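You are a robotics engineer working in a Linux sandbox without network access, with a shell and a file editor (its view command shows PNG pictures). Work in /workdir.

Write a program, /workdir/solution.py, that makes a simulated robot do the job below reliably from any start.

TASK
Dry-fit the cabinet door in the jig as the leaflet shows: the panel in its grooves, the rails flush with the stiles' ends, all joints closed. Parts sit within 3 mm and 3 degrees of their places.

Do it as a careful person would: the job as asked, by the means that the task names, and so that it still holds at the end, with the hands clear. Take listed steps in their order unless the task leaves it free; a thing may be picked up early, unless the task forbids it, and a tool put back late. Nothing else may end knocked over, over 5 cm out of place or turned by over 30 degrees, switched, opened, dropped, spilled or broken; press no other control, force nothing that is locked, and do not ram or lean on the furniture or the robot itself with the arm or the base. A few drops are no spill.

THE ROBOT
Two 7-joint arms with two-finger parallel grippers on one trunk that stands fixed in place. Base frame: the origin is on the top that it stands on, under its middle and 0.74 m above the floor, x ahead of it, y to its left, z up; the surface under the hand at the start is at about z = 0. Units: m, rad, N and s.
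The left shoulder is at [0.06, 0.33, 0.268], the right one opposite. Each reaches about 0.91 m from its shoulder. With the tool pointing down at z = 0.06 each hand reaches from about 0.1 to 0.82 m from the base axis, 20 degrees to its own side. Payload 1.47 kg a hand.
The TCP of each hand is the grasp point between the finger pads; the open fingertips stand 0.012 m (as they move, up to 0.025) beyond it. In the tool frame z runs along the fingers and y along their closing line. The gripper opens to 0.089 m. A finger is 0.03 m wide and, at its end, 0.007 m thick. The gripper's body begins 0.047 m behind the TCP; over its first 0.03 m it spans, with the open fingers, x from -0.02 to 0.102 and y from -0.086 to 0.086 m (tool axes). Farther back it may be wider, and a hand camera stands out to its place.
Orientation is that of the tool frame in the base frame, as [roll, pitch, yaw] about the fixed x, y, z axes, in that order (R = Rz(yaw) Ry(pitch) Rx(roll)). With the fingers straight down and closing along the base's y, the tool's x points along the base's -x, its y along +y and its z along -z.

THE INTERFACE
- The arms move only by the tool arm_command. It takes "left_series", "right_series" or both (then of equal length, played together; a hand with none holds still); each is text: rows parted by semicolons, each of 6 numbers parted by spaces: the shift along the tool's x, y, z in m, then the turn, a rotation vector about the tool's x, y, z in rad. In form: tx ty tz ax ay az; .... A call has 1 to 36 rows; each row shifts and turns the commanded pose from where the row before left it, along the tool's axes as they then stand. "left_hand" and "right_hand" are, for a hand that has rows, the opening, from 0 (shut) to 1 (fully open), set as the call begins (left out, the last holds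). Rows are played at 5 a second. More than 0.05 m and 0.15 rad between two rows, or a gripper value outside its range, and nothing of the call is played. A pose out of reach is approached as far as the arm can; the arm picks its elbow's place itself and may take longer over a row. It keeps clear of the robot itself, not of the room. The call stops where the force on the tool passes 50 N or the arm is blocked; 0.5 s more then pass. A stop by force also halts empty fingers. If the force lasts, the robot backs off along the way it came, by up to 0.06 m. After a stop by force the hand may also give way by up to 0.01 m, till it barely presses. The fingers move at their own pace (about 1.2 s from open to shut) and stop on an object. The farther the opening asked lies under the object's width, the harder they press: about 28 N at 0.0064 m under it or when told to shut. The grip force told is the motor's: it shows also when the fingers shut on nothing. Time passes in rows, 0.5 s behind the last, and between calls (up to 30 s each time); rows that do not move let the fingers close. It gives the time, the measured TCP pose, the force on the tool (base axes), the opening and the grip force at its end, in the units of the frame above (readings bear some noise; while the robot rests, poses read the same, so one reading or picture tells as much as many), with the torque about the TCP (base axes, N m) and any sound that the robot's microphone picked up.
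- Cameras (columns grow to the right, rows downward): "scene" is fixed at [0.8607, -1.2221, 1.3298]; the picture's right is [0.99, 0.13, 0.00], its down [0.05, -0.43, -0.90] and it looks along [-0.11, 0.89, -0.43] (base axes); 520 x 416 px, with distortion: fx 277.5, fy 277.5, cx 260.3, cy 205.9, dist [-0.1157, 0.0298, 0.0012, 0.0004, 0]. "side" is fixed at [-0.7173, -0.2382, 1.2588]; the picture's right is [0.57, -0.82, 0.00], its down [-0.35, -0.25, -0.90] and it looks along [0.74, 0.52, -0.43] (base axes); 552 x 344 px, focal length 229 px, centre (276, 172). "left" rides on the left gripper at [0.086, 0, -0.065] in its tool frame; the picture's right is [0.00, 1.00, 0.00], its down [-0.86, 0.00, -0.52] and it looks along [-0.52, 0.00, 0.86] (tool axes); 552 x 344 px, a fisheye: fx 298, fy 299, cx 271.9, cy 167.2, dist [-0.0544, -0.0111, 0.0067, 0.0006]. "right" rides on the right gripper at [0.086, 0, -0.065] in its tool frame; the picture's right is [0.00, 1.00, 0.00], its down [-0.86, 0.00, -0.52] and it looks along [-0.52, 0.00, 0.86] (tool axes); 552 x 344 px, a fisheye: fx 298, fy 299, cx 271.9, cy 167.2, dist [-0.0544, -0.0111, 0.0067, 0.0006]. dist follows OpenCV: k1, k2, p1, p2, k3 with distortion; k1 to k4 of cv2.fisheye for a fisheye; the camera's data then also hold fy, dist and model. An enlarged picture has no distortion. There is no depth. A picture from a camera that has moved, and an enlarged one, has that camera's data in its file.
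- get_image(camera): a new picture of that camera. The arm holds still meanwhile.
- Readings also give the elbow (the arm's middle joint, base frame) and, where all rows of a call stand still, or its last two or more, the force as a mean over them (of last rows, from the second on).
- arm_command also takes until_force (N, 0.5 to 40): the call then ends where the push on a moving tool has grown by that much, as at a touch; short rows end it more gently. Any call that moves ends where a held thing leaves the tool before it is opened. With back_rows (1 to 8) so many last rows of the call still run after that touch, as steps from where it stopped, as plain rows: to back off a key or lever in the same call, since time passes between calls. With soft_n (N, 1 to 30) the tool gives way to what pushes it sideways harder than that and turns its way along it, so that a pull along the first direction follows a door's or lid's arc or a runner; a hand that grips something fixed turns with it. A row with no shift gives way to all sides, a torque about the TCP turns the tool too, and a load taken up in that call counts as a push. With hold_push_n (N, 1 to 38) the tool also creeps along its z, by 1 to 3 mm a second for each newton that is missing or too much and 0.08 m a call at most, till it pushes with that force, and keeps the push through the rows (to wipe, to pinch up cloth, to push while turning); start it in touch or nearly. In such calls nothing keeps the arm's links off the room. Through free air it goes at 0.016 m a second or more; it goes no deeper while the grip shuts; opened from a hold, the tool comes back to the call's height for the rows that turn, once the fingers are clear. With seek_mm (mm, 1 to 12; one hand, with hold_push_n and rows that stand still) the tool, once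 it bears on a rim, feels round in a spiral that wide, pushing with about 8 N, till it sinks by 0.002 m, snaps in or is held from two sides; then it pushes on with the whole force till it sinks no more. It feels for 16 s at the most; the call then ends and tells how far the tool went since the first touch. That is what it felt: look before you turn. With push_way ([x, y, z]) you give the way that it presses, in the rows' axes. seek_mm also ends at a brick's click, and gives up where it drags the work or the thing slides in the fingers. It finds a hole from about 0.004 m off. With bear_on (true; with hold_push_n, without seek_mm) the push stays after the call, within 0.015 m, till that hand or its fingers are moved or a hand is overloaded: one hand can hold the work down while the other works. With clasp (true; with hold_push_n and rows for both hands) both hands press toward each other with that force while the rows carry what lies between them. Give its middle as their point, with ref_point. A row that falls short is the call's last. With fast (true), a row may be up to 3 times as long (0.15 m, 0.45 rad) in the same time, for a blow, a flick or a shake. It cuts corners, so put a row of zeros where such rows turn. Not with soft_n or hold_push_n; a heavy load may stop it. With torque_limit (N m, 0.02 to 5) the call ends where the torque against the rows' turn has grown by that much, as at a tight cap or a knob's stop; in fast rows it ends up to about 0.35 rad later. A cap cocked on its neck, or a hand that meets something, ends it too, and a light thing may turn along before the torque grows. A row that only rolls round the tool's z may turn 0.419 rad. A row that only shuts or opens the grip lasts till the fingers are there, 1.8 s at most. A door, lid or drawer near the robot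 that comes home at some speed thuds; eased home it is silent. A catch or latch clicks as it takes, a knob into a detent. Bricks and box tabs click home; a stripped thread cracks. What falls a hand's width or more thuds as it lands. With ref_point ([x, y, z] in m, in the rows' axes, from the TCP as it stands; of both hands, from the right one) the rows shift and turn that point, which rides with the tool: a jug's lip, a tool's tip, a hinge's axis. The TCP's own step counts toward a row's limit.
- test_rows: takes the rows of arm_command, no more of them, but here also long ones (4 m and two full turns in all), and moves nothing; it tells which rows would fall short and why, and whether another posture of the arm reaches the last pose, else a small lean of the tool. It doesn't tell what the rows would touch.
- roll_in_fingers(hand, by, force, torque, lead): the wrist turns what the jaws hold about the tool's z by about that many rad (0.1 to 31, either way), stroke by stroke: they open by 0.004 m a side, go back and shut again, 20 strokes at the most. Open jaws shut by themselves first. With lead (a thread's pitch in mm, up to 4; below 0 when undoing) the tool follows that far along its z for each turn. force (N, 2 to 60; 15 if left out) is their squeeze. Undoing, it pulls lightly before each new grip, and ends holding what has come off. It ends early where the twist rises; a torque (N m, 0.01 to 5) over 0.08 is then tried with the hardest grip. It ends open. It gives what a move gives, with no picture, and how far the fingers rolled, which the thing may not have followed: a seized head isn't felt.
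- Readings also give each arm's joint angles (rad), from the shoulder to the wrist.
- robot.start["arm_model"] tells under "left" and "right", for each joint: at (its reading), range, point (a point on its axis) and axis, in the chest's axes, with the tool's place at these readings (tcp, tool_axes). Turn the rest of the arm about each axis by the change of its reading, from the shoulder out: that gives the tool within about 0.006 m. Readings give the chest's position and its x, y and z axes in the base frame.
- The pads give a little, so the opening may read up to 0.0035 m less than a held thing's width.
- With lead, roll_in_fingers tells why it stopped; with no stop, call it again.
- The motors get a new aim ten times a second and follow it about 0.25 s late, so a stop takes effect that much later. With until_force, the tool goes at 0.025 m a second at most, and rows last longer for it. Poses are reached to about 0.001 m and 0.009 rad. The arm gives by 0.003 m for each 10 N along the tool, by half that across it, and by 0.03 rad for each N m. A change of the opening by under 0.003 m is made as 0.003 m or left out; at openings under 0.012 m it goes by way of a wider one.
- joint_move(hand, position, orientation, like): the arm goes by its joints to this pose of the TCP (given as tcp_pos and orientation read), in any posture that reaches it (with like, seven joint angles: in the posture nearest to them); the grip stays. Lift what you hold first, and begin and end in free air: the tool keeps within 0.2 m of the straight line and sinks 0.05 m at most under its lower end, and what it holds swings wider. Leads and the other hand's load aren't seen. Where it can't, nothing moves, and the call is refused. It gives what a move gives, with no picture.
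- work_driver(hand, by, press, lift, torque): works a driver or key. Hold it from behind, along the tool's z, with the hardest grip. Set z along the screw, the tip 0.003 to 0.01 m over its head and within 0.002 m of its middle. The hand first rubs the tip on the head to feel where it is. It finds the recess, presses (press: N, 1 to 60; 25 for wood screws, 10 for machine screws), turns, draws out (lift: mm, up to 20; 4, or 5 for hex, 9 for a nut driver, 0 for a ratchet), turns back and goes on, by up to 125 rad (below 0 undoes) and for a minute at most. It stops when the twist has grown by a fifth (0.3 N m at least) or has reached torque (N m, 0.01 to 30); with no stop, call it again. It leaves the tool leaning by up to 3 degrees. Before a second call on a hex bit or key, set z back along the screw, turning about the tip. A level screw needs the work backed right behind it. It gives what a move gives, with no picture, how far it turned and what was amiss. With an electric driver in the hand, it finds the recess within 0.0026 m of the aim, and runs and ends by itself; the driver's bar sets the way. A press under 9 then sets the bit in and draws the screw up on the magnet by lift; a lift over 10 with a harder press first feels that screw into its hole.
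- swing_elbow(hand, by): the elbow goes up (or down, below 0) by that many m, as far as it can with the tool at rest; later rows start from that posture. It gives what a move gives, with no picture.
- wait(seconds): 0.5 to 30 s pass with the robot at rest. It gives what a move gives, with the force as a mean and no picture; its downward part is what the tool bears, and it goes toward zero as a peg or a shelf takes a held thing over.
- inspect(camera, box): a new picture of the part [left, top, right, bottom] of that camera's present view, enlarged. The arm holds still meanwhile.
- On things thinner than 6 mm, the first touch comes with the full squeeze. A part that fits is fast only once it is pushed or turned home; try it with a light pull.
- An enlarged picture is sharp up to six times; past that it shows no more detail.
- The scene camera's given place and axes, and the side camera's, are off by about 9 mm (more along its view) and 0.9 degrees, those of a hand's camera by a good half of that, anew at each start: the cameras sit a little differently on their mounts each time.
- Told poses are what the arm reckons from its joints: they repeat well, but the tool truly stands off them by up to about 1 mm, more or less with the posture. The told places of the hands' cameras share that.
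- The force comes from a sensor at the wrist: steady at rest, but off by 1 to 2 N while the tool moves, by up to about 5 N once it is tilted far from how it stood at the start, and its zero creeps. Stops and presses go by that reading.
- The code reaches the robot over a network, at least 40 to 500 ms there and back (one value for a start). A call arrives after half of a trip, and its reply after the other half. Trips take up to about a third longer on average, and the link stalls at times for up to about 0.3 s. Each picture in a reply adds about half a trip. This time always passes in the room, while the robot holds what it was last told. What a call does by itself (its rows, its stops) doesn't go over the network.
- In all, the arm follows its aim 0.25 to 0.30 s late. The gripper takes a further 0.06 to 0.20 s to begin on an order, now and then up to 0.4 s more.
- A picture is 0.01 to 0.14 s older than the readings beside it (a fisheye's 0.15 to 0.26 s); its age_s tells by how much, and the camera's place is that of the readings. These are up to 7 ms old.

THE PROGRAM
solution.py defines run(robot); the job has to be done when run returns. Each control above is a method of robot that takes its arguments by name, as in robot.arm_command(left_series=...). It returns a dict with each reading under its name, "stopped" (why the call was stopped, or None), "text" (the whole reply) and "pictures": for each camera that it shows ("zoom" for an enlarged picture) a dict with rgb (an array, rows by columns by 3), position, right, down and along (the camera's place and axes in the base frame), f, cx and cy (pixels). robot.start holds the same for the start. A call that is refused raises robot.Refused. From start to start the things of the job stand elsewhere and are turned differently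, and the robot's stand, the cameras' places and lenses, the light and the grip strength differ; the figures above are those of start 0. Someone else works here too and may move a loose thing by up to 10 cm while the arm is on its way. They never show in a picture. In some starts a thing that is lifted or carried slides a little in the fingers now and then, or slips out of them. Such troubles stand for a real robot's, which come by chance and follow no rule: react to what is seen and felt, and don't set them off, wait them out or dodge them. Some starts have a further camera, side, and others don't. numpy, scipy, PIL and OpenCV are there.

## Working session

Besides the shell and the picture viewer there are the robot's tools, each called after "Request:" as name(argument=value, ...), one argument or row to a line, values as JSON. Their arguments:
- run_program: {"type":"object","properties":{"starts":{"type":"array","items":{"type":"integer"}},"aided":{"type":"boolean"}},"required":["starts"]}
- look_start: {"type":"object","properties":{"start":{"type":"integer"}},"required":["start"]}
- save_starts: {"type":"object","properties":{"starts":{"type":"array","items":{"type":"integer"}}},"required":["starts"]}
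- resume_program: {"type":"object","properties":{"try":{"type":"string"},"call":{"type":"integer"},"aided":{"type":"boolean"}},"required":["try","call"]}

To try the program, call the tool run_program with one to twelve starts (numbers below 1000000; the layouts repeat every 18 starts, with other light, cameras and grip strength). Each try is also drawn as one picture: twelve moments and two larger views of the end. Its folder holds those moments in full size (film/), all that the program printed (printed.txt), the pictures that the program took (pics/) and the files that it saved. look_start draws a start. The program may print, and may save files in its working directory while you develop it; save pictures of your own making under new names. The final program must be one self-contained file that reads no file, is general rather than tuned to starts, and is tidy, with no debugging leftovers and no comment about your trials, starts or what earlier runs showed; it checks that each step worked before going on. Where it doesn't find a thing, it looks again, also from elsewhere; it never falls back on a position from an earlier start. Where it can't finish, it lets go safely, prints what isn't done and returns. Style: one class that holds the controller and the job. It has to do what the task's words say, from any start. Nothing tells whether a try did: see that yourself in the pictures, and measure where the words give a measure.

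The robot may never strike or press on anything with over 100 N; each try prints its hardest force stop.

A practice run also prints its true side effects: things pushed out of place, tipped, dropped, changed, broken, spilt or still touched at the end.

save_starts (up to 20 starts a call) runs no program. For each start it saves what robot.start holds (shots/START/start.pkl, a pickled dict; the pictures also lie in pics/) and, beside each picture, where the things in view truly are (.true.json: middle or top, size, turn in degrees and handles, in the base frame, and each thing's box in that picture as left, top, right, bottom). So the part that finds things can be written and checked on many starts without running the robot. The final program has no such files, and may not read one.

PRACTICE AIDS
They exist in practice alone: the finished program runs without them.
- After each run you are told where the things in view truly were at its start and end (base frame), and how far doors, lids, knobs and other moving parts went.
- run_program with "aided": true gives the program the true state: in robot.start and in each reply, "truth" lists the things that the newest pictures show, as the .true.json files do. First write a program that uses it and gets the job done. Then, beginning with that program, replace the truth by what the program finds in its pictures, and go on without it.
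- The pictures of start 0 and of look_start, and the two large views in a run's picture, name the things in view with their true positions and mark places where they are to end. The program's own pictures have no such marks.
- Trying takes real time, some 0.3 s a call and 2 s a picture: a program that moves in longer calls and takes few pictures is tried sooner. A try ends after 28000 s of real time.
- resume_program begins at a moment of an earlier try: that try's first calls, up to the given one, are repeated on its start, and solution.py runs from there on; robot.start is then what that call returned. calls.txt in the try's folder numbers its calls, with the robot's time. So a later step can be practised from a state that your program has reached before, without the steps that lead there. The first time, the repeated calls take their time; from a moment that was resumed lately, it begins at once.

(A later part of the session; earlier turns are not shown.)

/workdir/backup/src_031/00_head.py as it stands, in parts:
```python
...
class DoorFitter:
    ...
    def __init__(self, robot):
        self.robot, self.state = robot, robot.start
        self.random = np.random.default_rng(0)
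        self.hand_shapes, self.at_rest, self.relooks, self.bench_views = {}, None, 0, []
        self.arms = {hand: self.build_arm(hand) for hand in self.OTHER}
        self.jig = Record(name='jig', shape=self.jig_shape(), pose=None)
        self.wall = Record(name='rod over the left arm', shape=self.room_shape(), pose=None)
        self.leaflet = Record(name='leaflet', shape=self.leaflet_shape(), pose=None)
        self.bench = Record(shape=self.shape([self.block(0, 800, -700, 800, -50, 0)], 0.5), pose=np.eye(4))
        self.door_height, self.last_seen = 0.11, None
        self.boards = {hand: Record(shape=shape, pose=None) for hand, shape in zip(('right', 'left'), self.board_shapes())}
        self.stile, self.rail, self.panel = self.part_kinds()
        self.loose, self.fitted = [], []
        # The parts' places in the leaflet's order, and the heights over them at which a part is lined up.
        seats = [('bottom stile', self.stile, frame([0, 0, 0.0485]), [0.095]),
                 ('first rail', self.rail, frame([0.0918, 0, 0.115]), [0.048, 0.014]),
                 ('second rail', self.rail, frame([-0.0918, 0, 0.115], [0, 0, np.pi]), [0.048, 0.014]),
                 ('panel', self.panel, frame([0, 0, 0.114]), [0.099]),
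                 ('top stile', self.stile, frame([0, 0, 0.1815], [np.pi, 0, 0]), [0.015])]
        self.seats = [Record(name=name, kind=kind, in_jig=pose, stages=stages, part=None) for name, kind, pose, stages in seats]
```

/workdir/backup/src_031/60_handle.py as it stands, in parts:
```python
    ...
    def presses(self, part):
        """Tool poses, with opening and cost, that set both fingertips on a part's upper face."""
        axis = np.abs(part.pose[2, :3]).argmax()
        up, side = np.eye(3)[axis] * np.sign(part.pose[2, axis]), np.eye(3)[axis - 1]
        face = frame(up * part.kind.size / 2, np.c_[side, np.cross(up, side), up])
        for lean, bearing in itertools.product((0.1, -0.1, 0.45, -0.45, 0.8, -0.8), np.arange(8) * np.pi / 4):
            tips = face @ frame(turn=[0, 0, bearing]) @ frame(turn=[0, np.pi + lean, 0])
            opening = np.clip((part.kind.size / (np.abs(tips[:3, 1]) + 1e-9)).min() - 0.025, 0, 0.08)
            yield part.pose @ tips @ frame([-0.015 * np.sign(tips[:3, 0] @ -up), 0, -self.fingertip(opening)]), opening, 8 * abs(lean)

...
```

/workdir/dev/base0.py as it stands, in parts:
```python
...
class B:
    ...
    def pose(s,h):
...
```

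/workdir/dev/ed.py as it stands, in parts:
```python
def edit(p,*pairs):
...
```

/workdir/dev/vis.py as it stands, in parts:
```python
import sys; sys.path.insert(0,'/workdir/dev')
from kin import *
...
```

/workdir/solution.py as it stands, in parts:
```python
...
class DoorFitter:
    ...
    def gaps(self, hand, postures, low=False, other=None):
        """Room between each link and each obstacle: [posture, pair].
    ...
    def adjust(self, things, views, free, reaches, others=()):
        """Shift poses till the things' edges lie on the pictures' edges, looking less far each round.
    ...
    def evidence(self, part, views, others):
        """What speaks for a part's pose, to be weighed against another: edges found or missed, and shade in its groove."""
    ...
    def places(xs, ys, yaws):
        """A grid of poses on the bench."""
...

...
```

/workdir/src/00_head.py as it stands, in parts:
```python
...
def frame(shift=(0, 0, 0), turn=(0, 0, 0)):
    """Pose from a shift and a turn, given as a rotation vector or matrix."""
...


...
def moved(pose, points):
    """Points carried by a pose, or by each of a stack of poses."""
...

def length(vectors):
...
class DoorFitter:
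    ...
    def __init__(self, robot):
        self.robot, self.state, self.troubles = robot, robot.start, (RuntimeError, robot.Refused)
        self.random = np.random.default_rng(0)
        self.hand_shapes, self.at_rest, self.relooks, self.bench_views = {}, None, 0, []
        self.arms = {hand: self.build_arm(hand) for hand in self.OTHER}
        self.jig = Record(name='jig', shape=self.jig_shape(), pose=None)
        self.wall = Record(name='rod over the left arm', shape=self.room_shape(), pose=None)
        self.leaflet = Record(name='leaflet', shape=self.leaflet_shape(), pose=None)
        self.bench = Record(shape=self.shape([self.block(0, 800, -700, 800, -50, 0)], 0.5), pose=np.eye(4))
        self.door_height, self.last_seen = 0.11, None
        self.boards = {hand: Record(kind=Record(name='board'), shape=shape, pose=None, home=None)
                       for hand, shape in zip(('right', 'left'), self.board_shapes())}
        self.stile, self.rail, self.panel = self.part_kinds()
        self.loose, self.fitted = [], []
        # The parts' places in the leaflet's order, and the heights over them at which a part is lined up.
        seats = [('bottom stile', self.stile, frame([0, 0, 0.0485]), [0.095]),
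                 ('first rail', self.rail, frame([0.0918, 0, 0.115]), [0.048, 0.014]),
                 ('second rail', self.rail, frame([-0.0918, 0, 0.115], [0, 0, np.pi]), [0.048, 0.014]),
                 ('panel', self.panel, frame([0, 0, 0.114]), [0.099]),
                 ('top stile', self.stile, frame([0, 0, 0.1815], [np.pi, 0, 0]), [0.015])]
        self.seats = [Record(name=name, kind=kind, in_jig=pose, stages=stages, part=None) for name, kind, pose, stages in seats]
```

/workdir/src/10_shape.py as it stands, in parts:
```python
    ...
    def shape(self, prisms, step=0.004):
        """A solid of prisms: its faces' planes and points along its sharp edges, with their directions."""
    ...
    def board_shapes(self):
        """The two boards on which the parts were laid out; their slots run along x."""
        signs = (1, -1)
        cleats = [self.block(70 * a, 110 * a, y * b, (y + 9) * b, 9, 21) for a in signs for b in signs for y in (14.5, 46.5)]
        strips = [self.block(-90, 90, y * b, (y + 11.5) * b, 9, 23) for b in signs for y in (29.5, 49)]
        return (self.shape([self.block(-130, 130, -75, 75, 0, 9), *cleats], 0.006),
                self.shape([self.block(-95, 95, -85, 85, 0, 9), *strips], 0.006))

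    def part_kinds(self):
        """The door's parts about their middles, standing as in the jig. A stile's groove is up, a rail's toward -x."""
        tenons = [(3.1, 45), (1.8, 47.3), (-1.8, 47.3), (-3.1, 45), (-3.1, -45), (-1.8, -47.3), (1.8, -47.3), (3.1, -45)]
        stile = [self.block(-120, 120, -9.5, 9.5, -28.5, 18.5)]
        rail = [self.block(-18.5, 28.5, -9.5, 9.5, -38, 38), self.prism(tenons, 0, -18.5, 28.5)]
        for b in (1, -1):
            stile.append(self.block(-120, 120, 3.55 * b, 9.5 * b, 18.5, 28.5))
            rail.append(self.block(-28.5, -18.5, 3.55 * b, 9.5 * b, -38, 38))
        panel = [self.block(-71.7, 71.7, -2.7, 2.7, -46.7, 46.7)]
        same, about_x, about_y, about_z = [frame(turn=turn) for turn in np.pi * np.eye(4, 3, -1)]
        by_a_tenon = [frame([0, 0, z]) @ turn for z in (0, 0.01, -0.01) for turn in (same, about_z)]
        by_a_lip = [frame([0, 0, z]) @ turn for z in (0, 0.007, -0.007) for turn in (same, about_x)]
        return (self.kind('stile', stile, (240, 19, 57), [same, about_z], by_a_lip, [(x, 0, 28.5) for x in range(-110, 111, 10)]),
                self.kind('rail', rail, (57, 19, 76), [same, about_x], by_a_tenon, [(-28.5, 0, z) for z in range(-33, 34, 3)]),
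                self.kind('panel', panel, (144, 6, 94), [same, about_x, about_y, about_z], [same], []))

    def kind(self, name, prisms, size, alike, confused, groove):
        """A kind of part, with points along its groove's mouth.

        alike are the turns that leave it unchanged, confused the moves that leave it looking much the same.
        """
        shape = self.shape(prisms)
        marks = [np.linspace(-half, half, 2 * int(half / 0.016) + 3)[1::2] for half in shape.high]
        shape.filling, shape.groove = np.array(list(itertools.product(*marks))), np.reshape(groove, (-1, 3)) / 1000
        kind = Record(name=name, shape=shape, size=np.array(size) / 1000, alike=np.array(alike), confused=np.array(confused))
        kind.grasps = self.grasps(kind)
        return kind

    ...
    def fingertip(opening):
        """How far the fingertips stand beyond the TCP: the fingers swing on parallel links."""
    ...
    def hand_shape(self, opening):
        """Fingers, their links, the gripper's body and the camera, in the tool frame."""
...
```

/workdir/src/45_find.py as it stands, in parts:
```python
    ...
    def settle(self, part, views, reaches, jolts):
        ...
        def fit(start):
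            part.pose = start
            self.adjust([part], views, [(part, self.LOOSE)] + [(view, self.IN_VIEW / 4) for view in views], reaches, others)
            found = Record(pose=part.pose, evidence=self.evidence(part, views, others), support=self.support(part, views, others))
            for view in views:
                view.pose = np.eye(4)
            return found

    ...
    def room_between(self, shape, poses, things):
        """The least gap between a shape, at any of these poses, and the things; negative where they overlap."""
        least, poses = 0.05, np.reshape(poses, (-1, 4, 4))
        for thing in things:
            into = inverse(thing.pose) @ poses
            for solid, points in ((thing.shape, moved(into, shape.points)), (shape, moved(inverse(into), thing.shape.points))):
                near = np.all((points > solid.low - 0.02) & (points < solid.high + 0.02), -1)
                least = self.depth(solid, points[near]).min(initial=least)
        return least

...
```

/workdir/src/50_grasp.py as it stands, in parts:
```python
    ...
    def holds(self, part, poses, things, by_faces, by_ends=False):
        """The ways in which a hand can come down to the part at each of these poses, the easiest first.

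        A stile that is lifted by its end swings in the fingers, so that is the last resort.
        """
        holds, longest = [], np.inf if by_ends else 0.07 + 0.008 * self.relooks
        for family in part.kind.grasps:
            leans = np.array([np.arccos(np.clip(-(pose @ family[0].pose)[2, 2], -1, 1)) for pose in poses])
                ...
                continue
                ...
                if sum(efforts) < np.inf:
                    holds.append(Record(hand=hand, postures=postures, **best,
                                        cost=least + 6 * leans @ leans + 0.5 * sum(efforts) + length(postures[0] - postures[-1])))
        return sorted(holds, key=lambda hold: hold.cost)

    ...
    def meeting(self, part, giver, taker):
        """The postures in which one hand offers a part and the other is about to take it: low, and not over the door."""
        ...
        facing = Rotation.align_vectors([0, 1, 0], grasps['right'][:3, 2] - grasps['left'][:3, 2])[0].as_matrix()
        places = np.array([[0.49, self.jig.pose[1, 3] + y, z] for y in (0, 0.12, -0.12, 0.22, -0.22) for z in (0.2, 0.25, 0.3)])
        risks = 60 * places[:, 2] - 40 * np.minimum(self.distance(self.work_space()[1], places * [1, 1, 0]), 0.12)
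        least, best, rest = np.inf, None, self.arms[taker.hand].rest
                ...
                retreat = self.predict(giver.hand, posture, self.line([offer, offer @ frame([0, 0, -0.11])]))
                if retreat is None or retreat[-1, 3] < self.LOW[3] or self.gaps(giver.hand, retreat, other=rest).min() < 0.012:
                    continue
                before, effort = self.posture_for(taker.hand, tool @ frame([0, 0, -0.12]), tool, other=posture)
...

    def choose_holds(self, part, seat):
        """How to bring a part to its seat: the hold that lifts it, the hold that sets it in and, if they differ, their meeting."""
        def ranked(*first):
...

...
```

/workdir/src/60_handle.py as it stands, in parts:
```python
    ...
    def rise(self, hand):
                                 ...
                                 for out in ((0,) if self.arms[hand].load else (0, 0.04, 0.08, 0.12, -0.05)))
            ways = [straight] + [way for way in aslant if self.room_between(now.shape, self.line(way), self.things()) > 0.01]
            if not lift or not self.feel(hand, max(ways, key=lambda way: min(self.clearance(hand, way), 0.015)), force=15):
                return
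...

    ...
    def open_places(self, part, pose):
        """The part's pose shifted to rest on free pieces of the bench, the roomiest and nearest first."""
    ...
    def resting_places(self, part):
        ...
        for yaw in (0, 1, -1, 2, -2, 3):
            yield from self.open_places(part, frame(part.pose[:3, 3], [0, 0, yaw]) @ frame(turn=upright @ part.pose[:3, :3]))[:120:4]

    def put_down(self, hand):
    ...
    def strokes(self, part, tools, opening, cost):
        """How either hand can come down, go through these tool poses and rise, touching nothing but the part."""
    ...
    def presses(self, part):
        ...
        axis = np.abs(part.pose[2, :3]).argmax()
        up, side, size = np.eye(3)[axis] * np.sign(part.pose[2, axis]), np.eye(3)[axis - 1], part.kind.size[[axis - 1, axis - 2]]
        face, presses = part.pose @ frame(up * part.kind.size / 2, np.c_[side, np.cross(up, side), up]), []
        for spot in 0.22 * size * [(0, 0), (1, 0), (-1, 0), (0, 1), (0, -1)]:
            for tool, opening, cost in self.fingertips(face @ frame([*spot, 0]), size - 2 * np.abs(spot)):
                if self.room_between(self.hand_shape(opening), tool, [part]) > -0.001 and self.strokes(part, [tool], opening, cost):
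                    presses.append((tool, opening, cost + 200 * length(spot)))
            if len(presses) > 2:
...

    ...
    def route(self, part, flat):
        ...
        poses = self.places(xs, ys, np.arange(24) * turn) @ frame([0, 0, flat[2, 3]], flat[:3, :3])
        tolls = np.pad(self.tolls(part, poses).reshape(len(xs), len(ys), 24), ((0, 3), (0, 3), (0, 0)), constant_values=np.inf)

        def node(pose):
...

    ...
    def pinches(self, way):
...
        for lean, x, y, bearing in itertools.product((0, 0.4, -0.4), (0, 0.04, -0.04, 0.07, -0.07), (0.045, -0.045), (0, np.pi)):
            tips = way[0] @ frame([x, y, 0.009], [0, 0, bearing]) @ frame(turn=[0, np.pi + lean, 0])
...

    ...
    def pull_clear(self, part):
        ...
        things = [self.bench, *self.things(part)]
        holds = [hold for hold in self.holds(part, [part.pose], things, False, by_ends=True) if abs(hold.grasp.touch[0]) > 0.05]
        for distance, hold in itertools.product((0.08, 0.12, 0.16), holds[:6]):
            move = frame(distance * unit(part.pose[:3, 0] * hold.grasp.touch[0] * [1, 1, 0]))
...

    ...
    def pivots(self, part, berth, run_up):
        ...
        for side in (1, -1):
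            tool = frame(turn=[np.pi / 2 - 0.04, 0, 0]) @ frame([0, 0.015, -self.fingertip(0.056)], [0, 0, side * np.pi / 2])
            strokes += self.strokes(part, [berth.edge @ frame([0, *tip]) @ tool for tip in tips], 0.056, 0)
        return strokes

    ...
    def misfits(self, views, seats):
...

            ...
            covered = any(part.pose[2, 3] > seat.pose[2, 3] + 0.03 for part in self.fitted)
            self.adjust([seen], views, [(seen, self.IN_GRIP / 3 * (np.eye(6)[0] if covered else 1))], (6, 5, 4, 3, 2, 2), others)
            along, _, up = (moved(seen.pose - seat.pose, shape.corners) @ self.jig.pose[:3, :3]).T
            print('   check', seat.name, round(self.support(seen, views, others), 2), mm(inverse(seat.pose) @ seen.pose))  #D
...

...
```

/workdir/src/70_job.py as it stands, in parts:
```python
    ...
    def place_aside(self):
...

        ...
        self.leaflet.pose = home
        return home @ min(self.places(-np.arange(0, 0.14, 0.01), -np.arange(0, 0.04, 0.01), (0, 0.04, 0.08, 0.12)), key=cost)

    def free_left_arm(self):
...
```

```bash
cd /workdir && cat > /tmp/e.py <<'E'
import sys; sys.path.insert(0,'/workdir/dev')
from ed import edit
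edit('/workdir/src/00_head.py',
("        self.seats = [Record(name=name, kind=kind, in_jig=pose, stages=stages, part=None) for name, kind, pose, stages in seats]\n",
 "        self.seats = [Record(name=name, kind=kind, in_jig=pose, stages=stages, part=None)\n                      for name, kind, pose, stages in seats]\n"),
("        self.robot, self.state, self.troubles = robot, robot.start, (RuntimeError, robot.Refused)\n",
 "        self.robot, self.state = robot, robot.start\n        self.troubles = RuntimeError, ValueError, robot.Refused\n"))
edit('/workdir/src/10_shape.py',
("9, 21) for a in signs for b in signs for y in (14.5, 46.5)]","9, 21)\n                  for a in signs for b in signs for y in (14.5, 46.5)]"),
("""        return (self.kind('stile', stile, (240, 19, 57), [same, about_z], by_a_lip, [(x, 0, 28.5) for x in range(-110, 111, 10)]),
                self.kind('rail', rail, (57, 19, 76), [same, about_x], by_a_tenon, [(-28.5, 0, z) for z in range(-33, 34, 3)]),
""","""        stile_groove = [(x, 0, 28.5) for x in range(-110, 111, 10)]
        rail_groove = [(-28.5, 0, z) for z in range(-33, 34, 3)]
        return (self.kind('stile', stile, (240, 19, 57), [same, about_z], by_a_lip, stile_groove),
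                self.kind('rail', rail, (57, 19, 76), [same, about_x], by_a_tenon, rail_groove),
"""),
("size=np.array(size) / 1000, alike=","size=np.array(size) / 1000,\n                      alike="))
edit('/workdir/src/45_find.py',
("evidence=self.evidence(part, views, others), support=","evidence=self.evidence(part, views, others),\n                           support="),
("((thing.shape, moved(into, shape.points)), (shape,","((thing.shape, moved(into, shape.points)),\n                                  (shape,"))
edit('/workdir/src/50_grasp.py',
("""                    holds.append(Record(hand=hand, postures=postures, **best,
                                        cost=least + 6 * leans @ leans + 0.5 * sum(efforts) + length(postures[0] - postures[-1])))
""","""                    cost = least + 6 * leans @ leans + 0.5 * sum(efforts) + length(postures[0] - postures[-1])
                    holds.append(Record(hand=hand, postures=postures, cost=cost, **best))
"""),
("+ y, z] for y in (0, 0.12,","+ y, z]\n                           for y in (0, 0.12,"),
("                if retreat is None or retreat[-1, 3] < self.LOW[3] or self.gaps(giver.hand, retreat, other=rest).min() < 0.012:\n",
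 "                if (retreat is None or retreat[-1, 3] < self.LOW[3]\n                        or self.gaps(giver.hand, retreat, other=rest).min() < 0.012):\n"),
("How to bring a part to its seat: the hold that lifts it, the hold that sets it in and, if they differ, their meeting.",
 "The hold that lifts a part, the hold that sets it into its seat and, if they differ, their meeting."))
edit('/workdir/src/60_handle.py',
("[way for way in aslant if self.room_between","[way for way in aslant\n                                 if self.room_between"),
("""            yield from self.open_places(part, frame(part.pose[:3, 3], [0, 0, yaw]) @ frame(turn=upright @ part.pose[:3, :3]))[:120:4]
""","""            pose = frame(part.pose[:3, 3], [0, 0, yaw]) @ frame(turn=upright @ part.pose[:3, :3])
            yield from self.open_places(part, pose)[:120:4]
"""),
("""        up, side, size = np.eye(3)[axis] * np.sign(part.pose[2, axis]), np.eye(3)[axis - 1], part.kind.size[[axis - 1, axis - 2]]
        face, presses = part.pose @ frame(up * part.kind.size / 2, np.c_[side, np.cross(up, side), up]), []
""","""        up, side = np.eye(3)[axis] * np.sign(part.pose[2, axis]), np.eye(3)[axis - 1]
        face = part.pose @ frame(up * part.kind.size / 2, np.c_[side, np.cross(up, side), up])
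        size, presses = part.kind.size[[axis - 1, axis - 2]], []
"""),
("                if self.room_between(self.hand_shape(opening), tool, [part]) > -0.001 and self.strokes(part, [tool], opening, cost):\n",
 "                if (self.room_between(self.hand_shape(opening), tool, [part]) > -0.001\n                        and self.strokes(part, [tool], opening, cost)):\n"),
("""        tolls = np.pad(self.tolls(part, poses).reshape(len(xs), len(ys), 24), ((0, 3), (0, 3), (0, 0)), constant_values=np.inf)
""","""        tolls = self.tolls(part, poses).reshape(len(xs), len(ys), 24)
        tolls = np.pad(tolls, ((0, 3), (0, 3), (0, 0)), constant_values=np.inf)
"""),
("""        for lean, x, y, bearing in itertools.product((0, 0.4, -0.4), (0, 0.04, -0.04, 0.07, -0.07), (0.045, -0.045), (0, np.pi)):
""","""        along, across = (0, 0.04, -0.04, 0.07, -0.07), (0.045, -0.045)
        for lean, x, y, bearing in itertools.product((0, 0.4, -0.4), along, across, (0, np.pi)):
"""),
("by_ends=True) if abs(hold","by_ends=True)\n                 if abs(hold"),
("""            tool = frame(turn=[np.pi / 2 - 0.04, 0, 0]) @ frame([0, 0.015, -self.fingertip(0.056)], [0, 0, side * np.pi / 2])
""","""            tool = (frame(turn=[np.pi / 2 - 0.04, 0, 0])
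                    @ frame([0, 0.015, -self.fingertip(0.056)], [0, 0, side * np.pi / 2]))
"""),
("""            self.adjust([seen], views, [(seen, self.IN_GRIP / 3 * (np.eye(6)[0] if covered else 1))], (6, 5, 4, 3, 2, 2), others)
""","""            leeway = self.IN_GRIP / 3 * (np.eye(6)[0] if covered else 1)
            self.adjust([seen], views, [(seen, leeway)], (6, 5, 4, 3, 2, 2), others)
"""))
edit('/workdir/src/70_job.py',
("""        return home @ min(self.places(-np.arange(0, 0.14, 0.01), -np.arange(0, 0.04, 0.01), (0, 0.04, 0.08, 0.12)), key=cost)
""","""        moves = self.places(-np.arange(0, 0.14, 0.01), -np.arange(0, 0.04, 0.01), (0, 0.04, 0.08, 0.12))
        return home @ min(moves, key=cost)
"""))
E
python3 /tmp/e.py && dev/final && awk 'length>124' solution.py | wc -l && sed -n '/def pinches/,/def berths/p' solution.py && cp solution.py backup/solution_044.py && rm -rf backup/src_044 && cp -r src backup/src_044 && timeout 400 dev/py dev/t_sim.py 1 7 2>&1 | cut -c1-80
```

```text
0
    def pinches(self, way):
        """Tool poses, with opening and cost, that set the fingertips on the board astride a pair of its strips."""
        along, across = (0, 0.04, -0.04, 0.07, -0.07), (0.045, -0.045)
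        for lean, x, y, bearing in itertools.product((0, 0.4, -0.4), along, across, (0, np.pi)):
            tips = way[0] @ frame([x, y, 0.009], [0, 0, bearing]) @ frame(turn=[0, np.pi + lean, 0])
            yield tips @ frame([0.015 * np.sign(lean), 0, -self.fingertip(0.048)]), 0.048, 8 * abs(lean) + 50 * abs(x)

    def move_board(self, stroke):
        """Pinch a pair of the board's strips and draw it along."""
        hand, board = stroke.hand, self.boards['left']
        board.home = board.pose if board.home is None else board.home
        self.touch_down(board, stroke)
        tools = frame([0, 0, self.tool(hand)[2, 3] - stroke.tools[0][2, 3] + 0.004]) @ np.array(stroke.tools)
        self.play(hand, tools[:1])
        self.grip(hand, 0)
        self.feel(hand, tools, force=12)
        board.pose = stroke.goal
        self.release(hand, stroke.opening, 0.03)
        self.clear_hands()

    def make_room(self, part, flat):
        """Draw the emptied board aside; for a flat panel, so that it gets a route. Returns whether the board was moved."""
        def helps(goal):
            board.pose = goal
            route = part.pose is not flat or self.route(part, flat)
            board.pose = start
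            return route

        board, start = self.boards['left'], self.boards['left'].pose
        if start is None:
            return False
        shifts = [(x, y, 0) for y in (0.18, 0.14, 0.09, 0) for x in (0, 0.07, -0.06, -0.11) if x or y]
        goals = np.array([frame(shift) @ start for shift in shifts])
        goals = goals[(self.inland(goals[:, :3, 3]) > 0.085) & (goals[:, 0, 3] > 0.35)]
        ways = ([goal] for goal in goals if self.slides_freely(board, [start, goal]) and helps(goal))
        stroke = self.first_stroke(board, ways, self.pinches)
        if stroke:
            self.forget(part)
            self.move_board(stroke)
            self.survey(board.pose[:2, 3], with_board=True)
        return bool(stroke)

    def put_board_back(self):
        board = self.boards['left']
        for tries_left in (2, 1, 0) if board.home is not None else ():
            self.survey((board.home if board.pose is None else board.pose)[:2, 3], with_board=True)
            if board.pose is not None and length((board.pose - board.home)[:3, 3]) < 0.025:
                return
            ways = [[frame([0, y, 0]) @ board.home] for y in (0, 0.01, 0.02)]
            stroke = tries_left and board.pose is not None and self.first_stroke(board, ways, self.pinches)
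            if not stroke:
                raise RuntimeError('the board is not back in its place')
            self.move_board(stroke)

    def pull_clear(self, part):
        """Draw a stile lengthwise, by its end, to where it can be grasped nearer its middle. Returns whether it could."""
        things = [self.bench, *self.things(part)]
        holds = [hold for hold in self.holds(part, [part.pose], things, False, by_ends=True)
                 if abs(hold.grasp.touch[0]) > 0.05]
        for distance, hold in itertools.product((0.08, 0.12, 0.16), holds[:6]):
            move = frame(distance * unit(part.pose[:3, 0] * hold.grasp.touch[0] * [1, 1, 0]))
            goal, tool = move @ part.pose, part.pose @ hold.grasp.pose
            if (self.inland(goal[None, :3, 3]) > 0.08 and self.slides_freely(part, [part.pose, goal])
                    and self.holds(part, [goal], things, False)):
                for stroke in self.strokes(part, [tool, move @ tool], hold.openings[0], 0):
                    if stroke.hand == hold.hand:
                        self.park(self.OTHER[hold.hand])
                        self.take(part, hold, stroke.posture)
                        self.feel(hold.hand, [frame([0, 0, 0.002]), frame([0, 0, 0.002]) @ move] @ self.tool(hold.hand))
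                        self.release(hold.hand, hold.openings[0], 0.05)
                        return True
        return False

    def rescue(self, part):
        """Take a part one step toward where it can be grasped. Returns whether there was such a step."""
        def straight_to(goals):
            return ([frame((goal - flat)[:3, 3] * [1, 1, 0]) @ part.pose] for goal in goals)

        axis = np.abs(part.pose[2, :3]).argmax()
        level = Rotation.align_vectors([0, 0, 1], part.pose[:3, axis] * part.pose[2, axis])[0].as_matrix()
        flat = frame([*part.pose[:2, 3], part.kind.size[axis] / 2], level @ part.pose[:3, :3])
        if abs(part.pose[2, axis]) > 0.9988 and part.pose[2, 3] < flat[2, 3] + 0.005:
            part.pose = flat
        goals = [pose for pose in self.open_places(part, flat) if 0.04 < length((pose - flat)[:2, 3]) < 0.3]
        if part.kind is not self.panel:
            good = (pose for pose in goals[:45:3] if self.holds(part, [pose], [self.bench, *self.things(part)], False))
            ways = straight_to(itertools.chain(good, goals[self.relooks % 5:100:5]))
            return part.kind is self.stile and self.pull_clear(part) or self.drag(part, self.pressing_stroke(part, ways))
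        goals.sort(key=lambda goal: length((goal - flat)[:3, 3]) + 0.7 * length((goal - self.jig.pose)[:3, 3])
                   + 3 * max(0.4 - goal[0, 3], 0))
        lies_flat = part.pose is flat
        if lies_flat and self.stand_up(part):
            return True
        route = self.route(part, flat) if lies_flat else []
        if route and self.drag(part, self.pressing_stroke(part, [route[:end] for end in range(len(route), 0, -1)])):
            return True
        if (self.boards['left'].home is None or lies_flat and not route) and self.make_room(part, flat):
            return True
        return (not lies_flat and self.nudge(part, straight_to(goals))
                or self.drag(part, self.pressing_stroke(part, straight_to(goals))))

    def berths(self, part):
201 (0.460,0.461,2.44) z26 t0 UP3 7s
202 (0.398,0.234,2.74) z7 t4 UP4 11s
203 (0.464,0.432,2.50) z26 t0 UP3 9s
204 (0.417,0.235,0.87) z23 t8 UP3 6s
206 (0.467,0.289,1.59) z23 t14 UP2 5s
207 (0.509,0.498,2.49) z16 t16 UP2 4s
208 (0.444,0.353,0.14) z26 t0 UP5 18s
209 (0.471,0.316,1.46) z26 t0 UP2 4s
212 (0.422,0.359,1.62) z23 t23 UP2 5s
214 (0.353,0.214,0.04) z15 t10 UP4 11s
```

```bash
cd /workdir && ls -la solution.py backup/solution_044.py && cmp solution.py backup/solution_044.py && wc -l solution.py && grep -c '#D' solution.py; python3 -c "import ast;ast.parse(open('solution.py').read())"
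```

```text
-rw-r--r-- 1 agent agent 118212 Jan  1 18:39 backup/solution_044.py
-rw-r--r-- 1 agent agent 118212 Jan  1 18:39 solution.py
2038 solution.py
0
```

Request:
run_program(
  starts=[300,301,302,303,304,305,306,307,308,309,310,311],
)

```text
start 300: the program ran to its end; ended at 1139 s after 477 calls; force stops 0; side effects: none; picture: runs/044_start300/film.png
truly, at the start (base frame, m): door jig middle [0.526, -0.018, 0.055], turned 176.0 degrees; grooved stile middle [0.524, -0.247, 0.038], turned -180.0 degrees; tenoned rail middle [0.567, 0.222, 0.047], turned 179.0 degrees; tenoned rail middle [0.599, 0.528, 0.01], turned -45.0 degrees; thin door panel middle [0.425, 0.409, 0.056], turned 85.0 degrees; grooved stile middle [0.524, -0.317, 0.038], turned -180.0 degrees; leaflet middle [0.196, -0.036, 0.133], turned 81.0 degrees; stile board middle [0.524, -0.282, 0.011], turned 90.0 degrees
truly, at the end (base frame, m): door jig middle [0.526, -0.018, 0.055], turned 176.0 degrees; grooved stile middle [0.527, -0.018, 0.049], turned 176.0 degrees; tenoned rail middle [0.435, -0.012, 0.115], turned -4.0 degrees; tenoned rail middle [0.618, -0.024, 0.115], turned 176.0 degrees; thin door panel middle [0.527, -0.018, 0.114], turned -4.0 degrees; grooved stile middle [0.526, -0.018, 0.182], turned 176.0 degrees; rail board middle [0.467, 0.405, 0.012], turned 85.0 degrees; stile board middle [0.524, -0.283, 0.011], turned 90.0 degrees
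The door is dry-fitted.

start 301: the program ran to its end; ended at 1278 s after 648 calls; force stops 0; side effects: none; picture: runs/044_start301/film.png
truly, at the start (base frame, m): 
truly, at the end (base frame, m): door jig middle [0.515, -0.064, 0.055], turned -2.0 degrees; grooved stile middle [0.516, -0.064, 0.049], turned 178.0 degrees; tenoned rail middle [0.423, -0.06, 0.115], turned -3.0 degrees; tenoned rail middle [0.607, -0.068, 0.115], turned 177.0 degrees; thin door panel middle [0.514, -0.064, 0.114], turned -3.0 degrees; grooved stile middle [0.516, -0.063, 0.182], turned 178.0 degrees; rail board middle [0.485, 0.379, 0.012], turned 87.0 degrees; stile board middle [0.479, -0.291, 0.011], turned 96.0 degrees
The door is dry-fitted.

start 302: the program ran to its end; ended at 1422 s after 647 calls; force stops 0; side effects: none; picture: runs/044_start302/film.png
truly, at the start (base frame, m): door jig middle [0.455, 0.03, 0.055], turned 117.0 degrees; grooved stile middle [0.518, -0.376, 0.033], turned 19.0 degrees; tenoned rail middle [0.373, 0.409, 0.047], turned -56.0 degrees; tenoned rail middle [0.475, 0.237, 0.015], turned 140.0 degrees; thin door panel middle [0.445, 0.36, 0.056], turned 90.0 degrees; grooved stile middle [0.523, -0.279, 0.038], turned 173.0 degrees; leaflet middle [0.186, -0.047, 0.133], turned 86.0 degrees; rail board middle [0.49, 0.36, 0.012], turned 90.0 degrees; stile board middle [0.528, -0.244, 0.011], turned 83.0 degrees
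truly, at the end (base frame, m): door jig middle [0.455, 0.03, 0.055], turned 117.0 degrees; grooved stile middle [0.455, 0.03, 0.049], turned 117.0 degrees; tenoned rail middle [0.414, 0.112, 0.115], turned -63.0 degrees; tenoned rail middle [0.496, -0.052, 0.115], turned 117.0 degrees; thin door panel middle [0.455, 0.03, 0.114], turned -63.0 degrees; grooved stile middle [0.455, 0.03, 0.182], turned -63.0 degrees; rail board middle [0.49, 0.36, 0.012], turned 90.0 degrees; stile board middle [0.528, -0.244, 0.011], turned 83.0 degrees
The door is dry-fitted.

start 303: the program ran to its end; ended at 1561 s after 706 calls; force stops 0; side effects: none; picture: runs/044_start303/film.png
truly, at the start (base frame, m): 
truly, at the end (base frame, m): door jig middle [0.525, 0.055, 0.055], turned -123.0 degrees; grooved stile middle [0.525, 0.056, 0.049], turned -123.0 degrees; tenoned rail middle [0.574, 0.132, 0.115], turned -123.0 degrees; tenoned rail middle [0.476, -0.022, 0.115], turned 58.0 degrees; thin door panel middle [0.525, 0.054, 0.114], turned 58.0 degrees; grooved stile middle [0.526, 0.056, 0.182], turned -123.0 degrees; stile board middle [0.486, -0.339, 0.011], turned 88.0 degrees; rail board middle [0.463, 0.378, 0.012], turned 75.0 degrees
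The door is dry-fitted.

start 304: the program ran to its end; ended at 1472 s after 699 calls; force stops 0; side effects: none; picture: runs/044_start304/film.png
truly, at the start (base frame, m): door jig middle [0.455, 0.062, 0.055], turned 92.0 degrees; grooved stile middle [0.435, -0.13, 0.029], turned -2.0 degrees; tenoned rail middle [0.36, 0.395, 0.047], turned -65.0 degrees; tenoned rail middle [0.588, 0.302, 0.047], turned -149.0 degrees; thin door panel middle [0.44, 0.372, 0.056], turned 90.0 degrees; grooved stile middle [0.485, -0.311, 0.038], turned 166.0 degrees; leaflet middle [0.177, -0.046, 0.133], turned 87.0 degrees; rail board middle [0.485, 0.372, 0.012], turned 90.0 degrees
truly, at the end (base frame, m): door jig middle [0.455, 0.062, 0.055], turned 92.0 degrees; grooved stile middle [0.455, 0.062, 0.049], turned 92.0 degrees; tenoned rail middle [0.452, 0.154, 0.115], turned -87.0 degrees; tenoned rail middle [0.459, -0.03, 0.115], turned 92.0 degrees; thin door panel middle [0.455, 0.06, 0.114], turned -88.0 degrees; grooved stile middle [0.455, 0.063, 0.182], turned -88.0 degrees; rail board middle [0.485, 0.372, 0.012], turned 90.0 degrees; stile board middle [0.494, -0.275, 0.011], turned 76.0 degrees
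The door is dry-fitted.

start 305: the program ran to its end; ended at 1203 s after 513 calls; force stops 0; side effects: none; picture: runs/044_start305/film.png
truly, at the start (base frame, m): door jig middle [0.475, -0.006, 0.055], turned -169.0 degrees; grooved stile middle [0.442, -0.203, 0.037], turned -30.0 degrees; tenoned rail middle [0.631, 0.34, 0.047], turned 99.0 degrees; tenoned rail middle [0.513, 0.494, 0.047], turned -170.0 degrees; thin door panel middle [0.444, 0.301, 0.056], turned 65.0 degrees; grooved stile middle [0.476, -0.323, 0.038], turned 175.0 degrees; leaflet middle [0.198, 0.042, 0.133], turned 88.0 degrees; rail board middle [0.484, 0.282, 0.012], turned 65.0 degrees; stile board middle [0.479, -0.288, 0.011], turned 85.0 degrees
truly, at the end (base frame, m): door jig middle [0.475, -0.006, 0.055], turned -169.0 degrees; grooved stile middle [0.476, -0.006, 0.049], turned 11.0 degrees; tenoned rail middle [0.385, -0.023, 0.115], turned 11.0 degrees; tenoned rail middle [0.566, 0.012, 0.115], turned -169.0 degrees; thin door panel middle [0.475, -0.006, 0.114], turned 11.0 degrees; grooved stile middle [0.475, -0.006, 0.182], turned -169.0 degrees; stile board middle [0.479, -0.288, 0.011], turned 85.0 degrees; rail board middle [0.483, 0.282, 0.012], turned 65.0 degrees
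The door is dry-fitted.

start 306: the program ran to its end; ended at 1572 s after 752 calls; force stops 0; side effects: none; picture: runs/044_start306/film.png
truly, at the start (base frame, m): door jig middle [0.466, 0.02, 0.055], turned -102.0 degrees; grooved stile middle [0.539, -0.248, 0.038], turned -179.0 degrees; tenoned rail middle [0.585, 0.444, 0.047], turned 179.0 degrees; tenoned rail middle [0.362, 0.337, 0.015], turned -174.0 degrees; thin door panel middle [0.43, 0.389, 0.056], turned 86.0 degrees; grooved stile middle [0.518, -0.283, 0.038], turned -180.0 degrees; rail board middle [0.475, 0.386, 0.012], turned 86.0 degrees; leaflet middle [0.197, 0.043, 0.133], turned 80.0 degrees; stile board middle [0.518, -0.248, 0.011], turned 90.0 degrees
truly, at the end (base frame, m): door jig middle [0.466, 0.02, 0.055], turned -102.0 degrees; grooved stile middle [0.466, 0.02, 0.049], turned -102.0 degrees; tenoned rail middle [0.486, 0.109, 0.115], turned -103.0 degrees; tenoned rail middle [0.446, -0.07, 0.115], turned 77.0 degrees; thin door panel middle [0.466, 0.019, 0.114], turned -102.0 degrees; grooved stile middle [0.466, 0.02, 0.182], turned -103.0 degrees; rail board middle [0.473, 0.387, 0.012], turned 87.0 degrees; stile board middle [0.518, -0.249, 0.011], turned 90.0 degrees
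The door is dry-fitted.

start 307: the program ran to its end; ended at 1475 s after 719 calls; force stops 0; side effects: none; picture: runs/044_start307/film.png
truly, at the start (base frame, m): door jig middle [0.529, 0.128, 0.055], turned -2.0 degrees; grooved stile middle [0.508, -0.056, 0.029], turned 4.0 degrees; tenoned rail middle [0.379, 0.455, 0.047], turned -105.0 degrees; tenoned rail middle [0.472, 0.571, 0.051], turned 94.0 degrees; thin door panel middle [0.443, 0.493, 0.056], turned 89.0 degrees; grooved stile middle [0.498, -0.202, 0.038], turned -179.0 degrees; stile board middle [0.498, -0.167, 0.011], turned 91.0 degrees; leaflet middle [0.19, 0.045, 0.133], turned 98.0 degrees
truly, at the end (base frame, m): door jig middle [0.529, 0.128, 0.055], turned -2.0 degrees; grooved stile middle [0.529, 0.128, 0.049], turned -2.0 degrees; tenoned rail middle [0.438, 0.131, 0.115], turned -2.0 degrees; tenoned rail middle [0.621, 0.125, 0.115], turned 178.0 degrees; thin door panel middle [0.53, 0.128, 0.114], turned -2.0 degrees; grooved stile middle [0.53, 0.128, 0.182], turned 178.0 degrees; rail board middle [0.492, 0.492, 0.012], turned 89.0 degrees; stile board middle [0.498, -0.166, 0.011], turned 90.0 degrees
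The door is dry-fitted.

start 308: the program ran to its end; ended at 1754 s after 798 calls; force stops 0; side effects: none; picture: runs/044_start308/film.png
truly, at the start (base frame, m): door jig middle [0.502, 0.016, 0.055], turned 163.0 degrees; grooved stile middle [0.525, -0.197, 0.034], turned -41.0 degrees; tenoned rail middle [0.35, 0.405, 0.047], turned -109.0 degrees; tenoned rail middle [0.451, 0.393, 0.051], turned -70.0 degrees; thin door panel middle [0.417, 0.403, 0.056], turned 110.0 degrees; grooved stile middle [0.461, -0.32, 0.038], turned 156.0 degrees; leaflet middle [0.184, -0.006, 0.133], turned 93.0 degrees
truly, at the end (base frame, m): door jig middle [0.502, 0.016, 0.055], turned 163.0 degrees; grooved stile middle [0.502, 0.016, 0.049], turned -17.0 degrees; tenoned rail middle [0.414, 0.044, 0.115], turned -17.0 degrees; tenoned rail middle [0.59, -0.011, 0.115], turned 163.0 degrees; thin door panel middle [0.501, 0.017, 0.114], turned -17.0 degrees; grooved stile middle [0.502, 0.016, 0.182], turned -17.0 degrees; rail board middle [0.463, 0.419, 0.012], turned 110.0 degrees; stile board middle [0.475, -0.288, 0.011], turned 66.0 degrees
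truly, parts that move: work light head turns from 0 (shut) to 60 (open) degrees: 0 at the start, 0 to 0 on the way, 0 at the end
Setback: the stile slipped out of the right hand.
The door is dry-fitted.

start 309: the program ran to its end; ended at 2199 s after 898 calls; force stops 0; side effects: none; picture: runs/044_start309/film.png
truly, at the start (base frame, m): 
truly, at the end (base frame, m): door jig middle [0.524, 0.01, 0.055], turned 146.0 degrees; grooved stile middle [0.524, 0.01, 0.049], turned 146.0 degrees; tenoned rail middle [0.6, -0.042, 0.115], turned 146.0 degrees; tenoned rail middle [0.449, 0.06, 0.115], turned -34.0 degrees; thin door panel middle [0.524, 0.01, 0.114], turned -34.0 degrees; grooved stile middle [0.524, 0.01, 0.182], turned 146.0 degrees; rail board middle [0.476, 0.424, 0.012], turned 73.0 degrees; stile board middle [0.508, -0.289, 0.011], turned 73.0 degrees
The door is dry-fitted.

start 310: the program ran to its end; ended at 1394 s after 614 calls; force stops 0; side effects: none; picture: runs/044_start310/film.png
truly, at the start (base frame, m): door jig middle [0.503, 0.039, 0.055], turned -91.0 degrees; grooved stile middle [0.452, -0.172, 0.029], turned 6.0 degrees; tenoned rail middle [0.367, 0.371, 0.047], turned -97.0 degrees; tenoned rail middle [0.463, 0.261, 0.014], turned 101.0 degrees; thin door panel middle [0.444, 0.387, 0.056], turned 92.0 degrees; grooved stile middle [0.516, -0.335, 0.038], turned -179.0 degrees; leaflet middle [0.206, 0.033, 0.133], turned 92.0 degrees; rail board middle [0.489, 0.389, 0.012], turned 92.0 degrees
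truly, at the end (base frame, m): door jig middle [0.503, 0.039, 0.055], turned -91.0 degrees; grooved stile middle [0.503, 0.039, 0.049], turned 89.0 degrees; tenoned rail middle [0.505, 0.13, 0.115], turned -91.0 degrees; tenoned rail middle [0.502, -0.053, 0.115], turned 89.0 degrees; thin door panel middle [0.503, 0.038, 0.114], turned 89.0 degrees; grooved stile middle [0.503, 0.038, 0.182], turned -91.0 degrees; rail board middle [0.489, 0.389, 0.012], turned 92.0 degrees; stile board middle [0.516, -0.301, 0.011], turned 91.0 degrees
The door is dry-fitted.

start 311: the program ran to its end; ended at 1336 s after 634 calls; force stops 0; side effects: none; picture: runs/044_start311/film.png
truly, at the start (base frame, m): door jig middle [0.45, 0.02, 0.055], turned 25.0 degrees; grooved stile middle [0.435, -0.205, 0.01], turned 14.0 degrees; tenoned rail middle [0.611, 0.449, 0.047], turned 74.0 degrees; tenoned rail middle [0.586, 0.337, 0.047], turned 83.0 degrees; thin door panel middle [0.421, 0.341, 0.056], turned 114.0 degrees; grooved stile middle [0.511, -0.339, 0.038], turned -161.0 degrees; leaflet middle [0.174, 0.041, 0.133], turned 89.0 degrees; stile board middle [0.5, -0.306, 0.011], turned 109.0 degrees; rail board middle [0.462, 0.359, 0.012], turned 114.0 degrees
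truly, at the end (base frame, m): door jig middle [0.45, 0.02, 0.055], turned 25.0 degrees; grooved stile middle [0.451, 0.02, 0.049], turned 25.0 degrees; tenoned rail middle [0.533, 0.059, 0.115], turned -155.0 degrees; tenoned rail middle [0.368, -0.019, 0.115], turned 25.0 degrees; thin door panel middle [0.451, 0.02, 0.114], turned 26.0 degrees; grooved stile middle [0.449, 0.019, 0.182], turned -154.0 degrees; rail board middle [0.461, 0.359, 0.012], turned 114.0 degrees; stile board middle [0.5, -0.306, 0.011], turned 109.0 degrees
The door is dry-fitted.
```

```bash
cd /workdir; for s in 300 301 302 303 304 305 306 307 308 309 310 311; do d=runs/044_start$s; echo "== $s: $(wc -l < $d/calls.txt) calls; lean/blocked: $(grep -ciE 'lean|blocked|thud|bump|knock' $d/calls.txt)"; cat $d/printed.txt | head -5; done; head -3 runs/044_start308/calls.txt | cut -c1-400
```

```text
== 300: 477 calls; lean/blocked: 0
The door is dry-fitted.
== 301: 648 calls; lean/blocked: 0
The door is dry-fitted.
== 302: 647 calls; lean/blocked: 0
The door is dry-fitted.
== 303: 706 calls; lean/blocked: 0
The door is dry-fitted.
== 304: 699 calls; lean/blocked: 0
The door is dry-fitted.
== 305: 513 calls; lean/blocked: 0
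The door is dry-fitted.
== 306: 752 calls; lean/blocked: 0
The door is dry-fitted.
== 307: 719 calls; lean/blocked: 0
The door is dry-fitted.
== 308: 798 calls; lean/blocked: 0
Setback: the stile slipped out of the right hand.
The door is dry-fitted.
== 309: 898 calls; lean/blocked: 0
The door is dry-fitted.
== 310: 614 calls; lean/blocked: 0
The door is dry-fitted.
== 311: 634 calls; lean/blocked: 0
The door is dry-fitted.
1 2.4 s arm_command
2 3.5 s wait
3 3.7 s inspect
```

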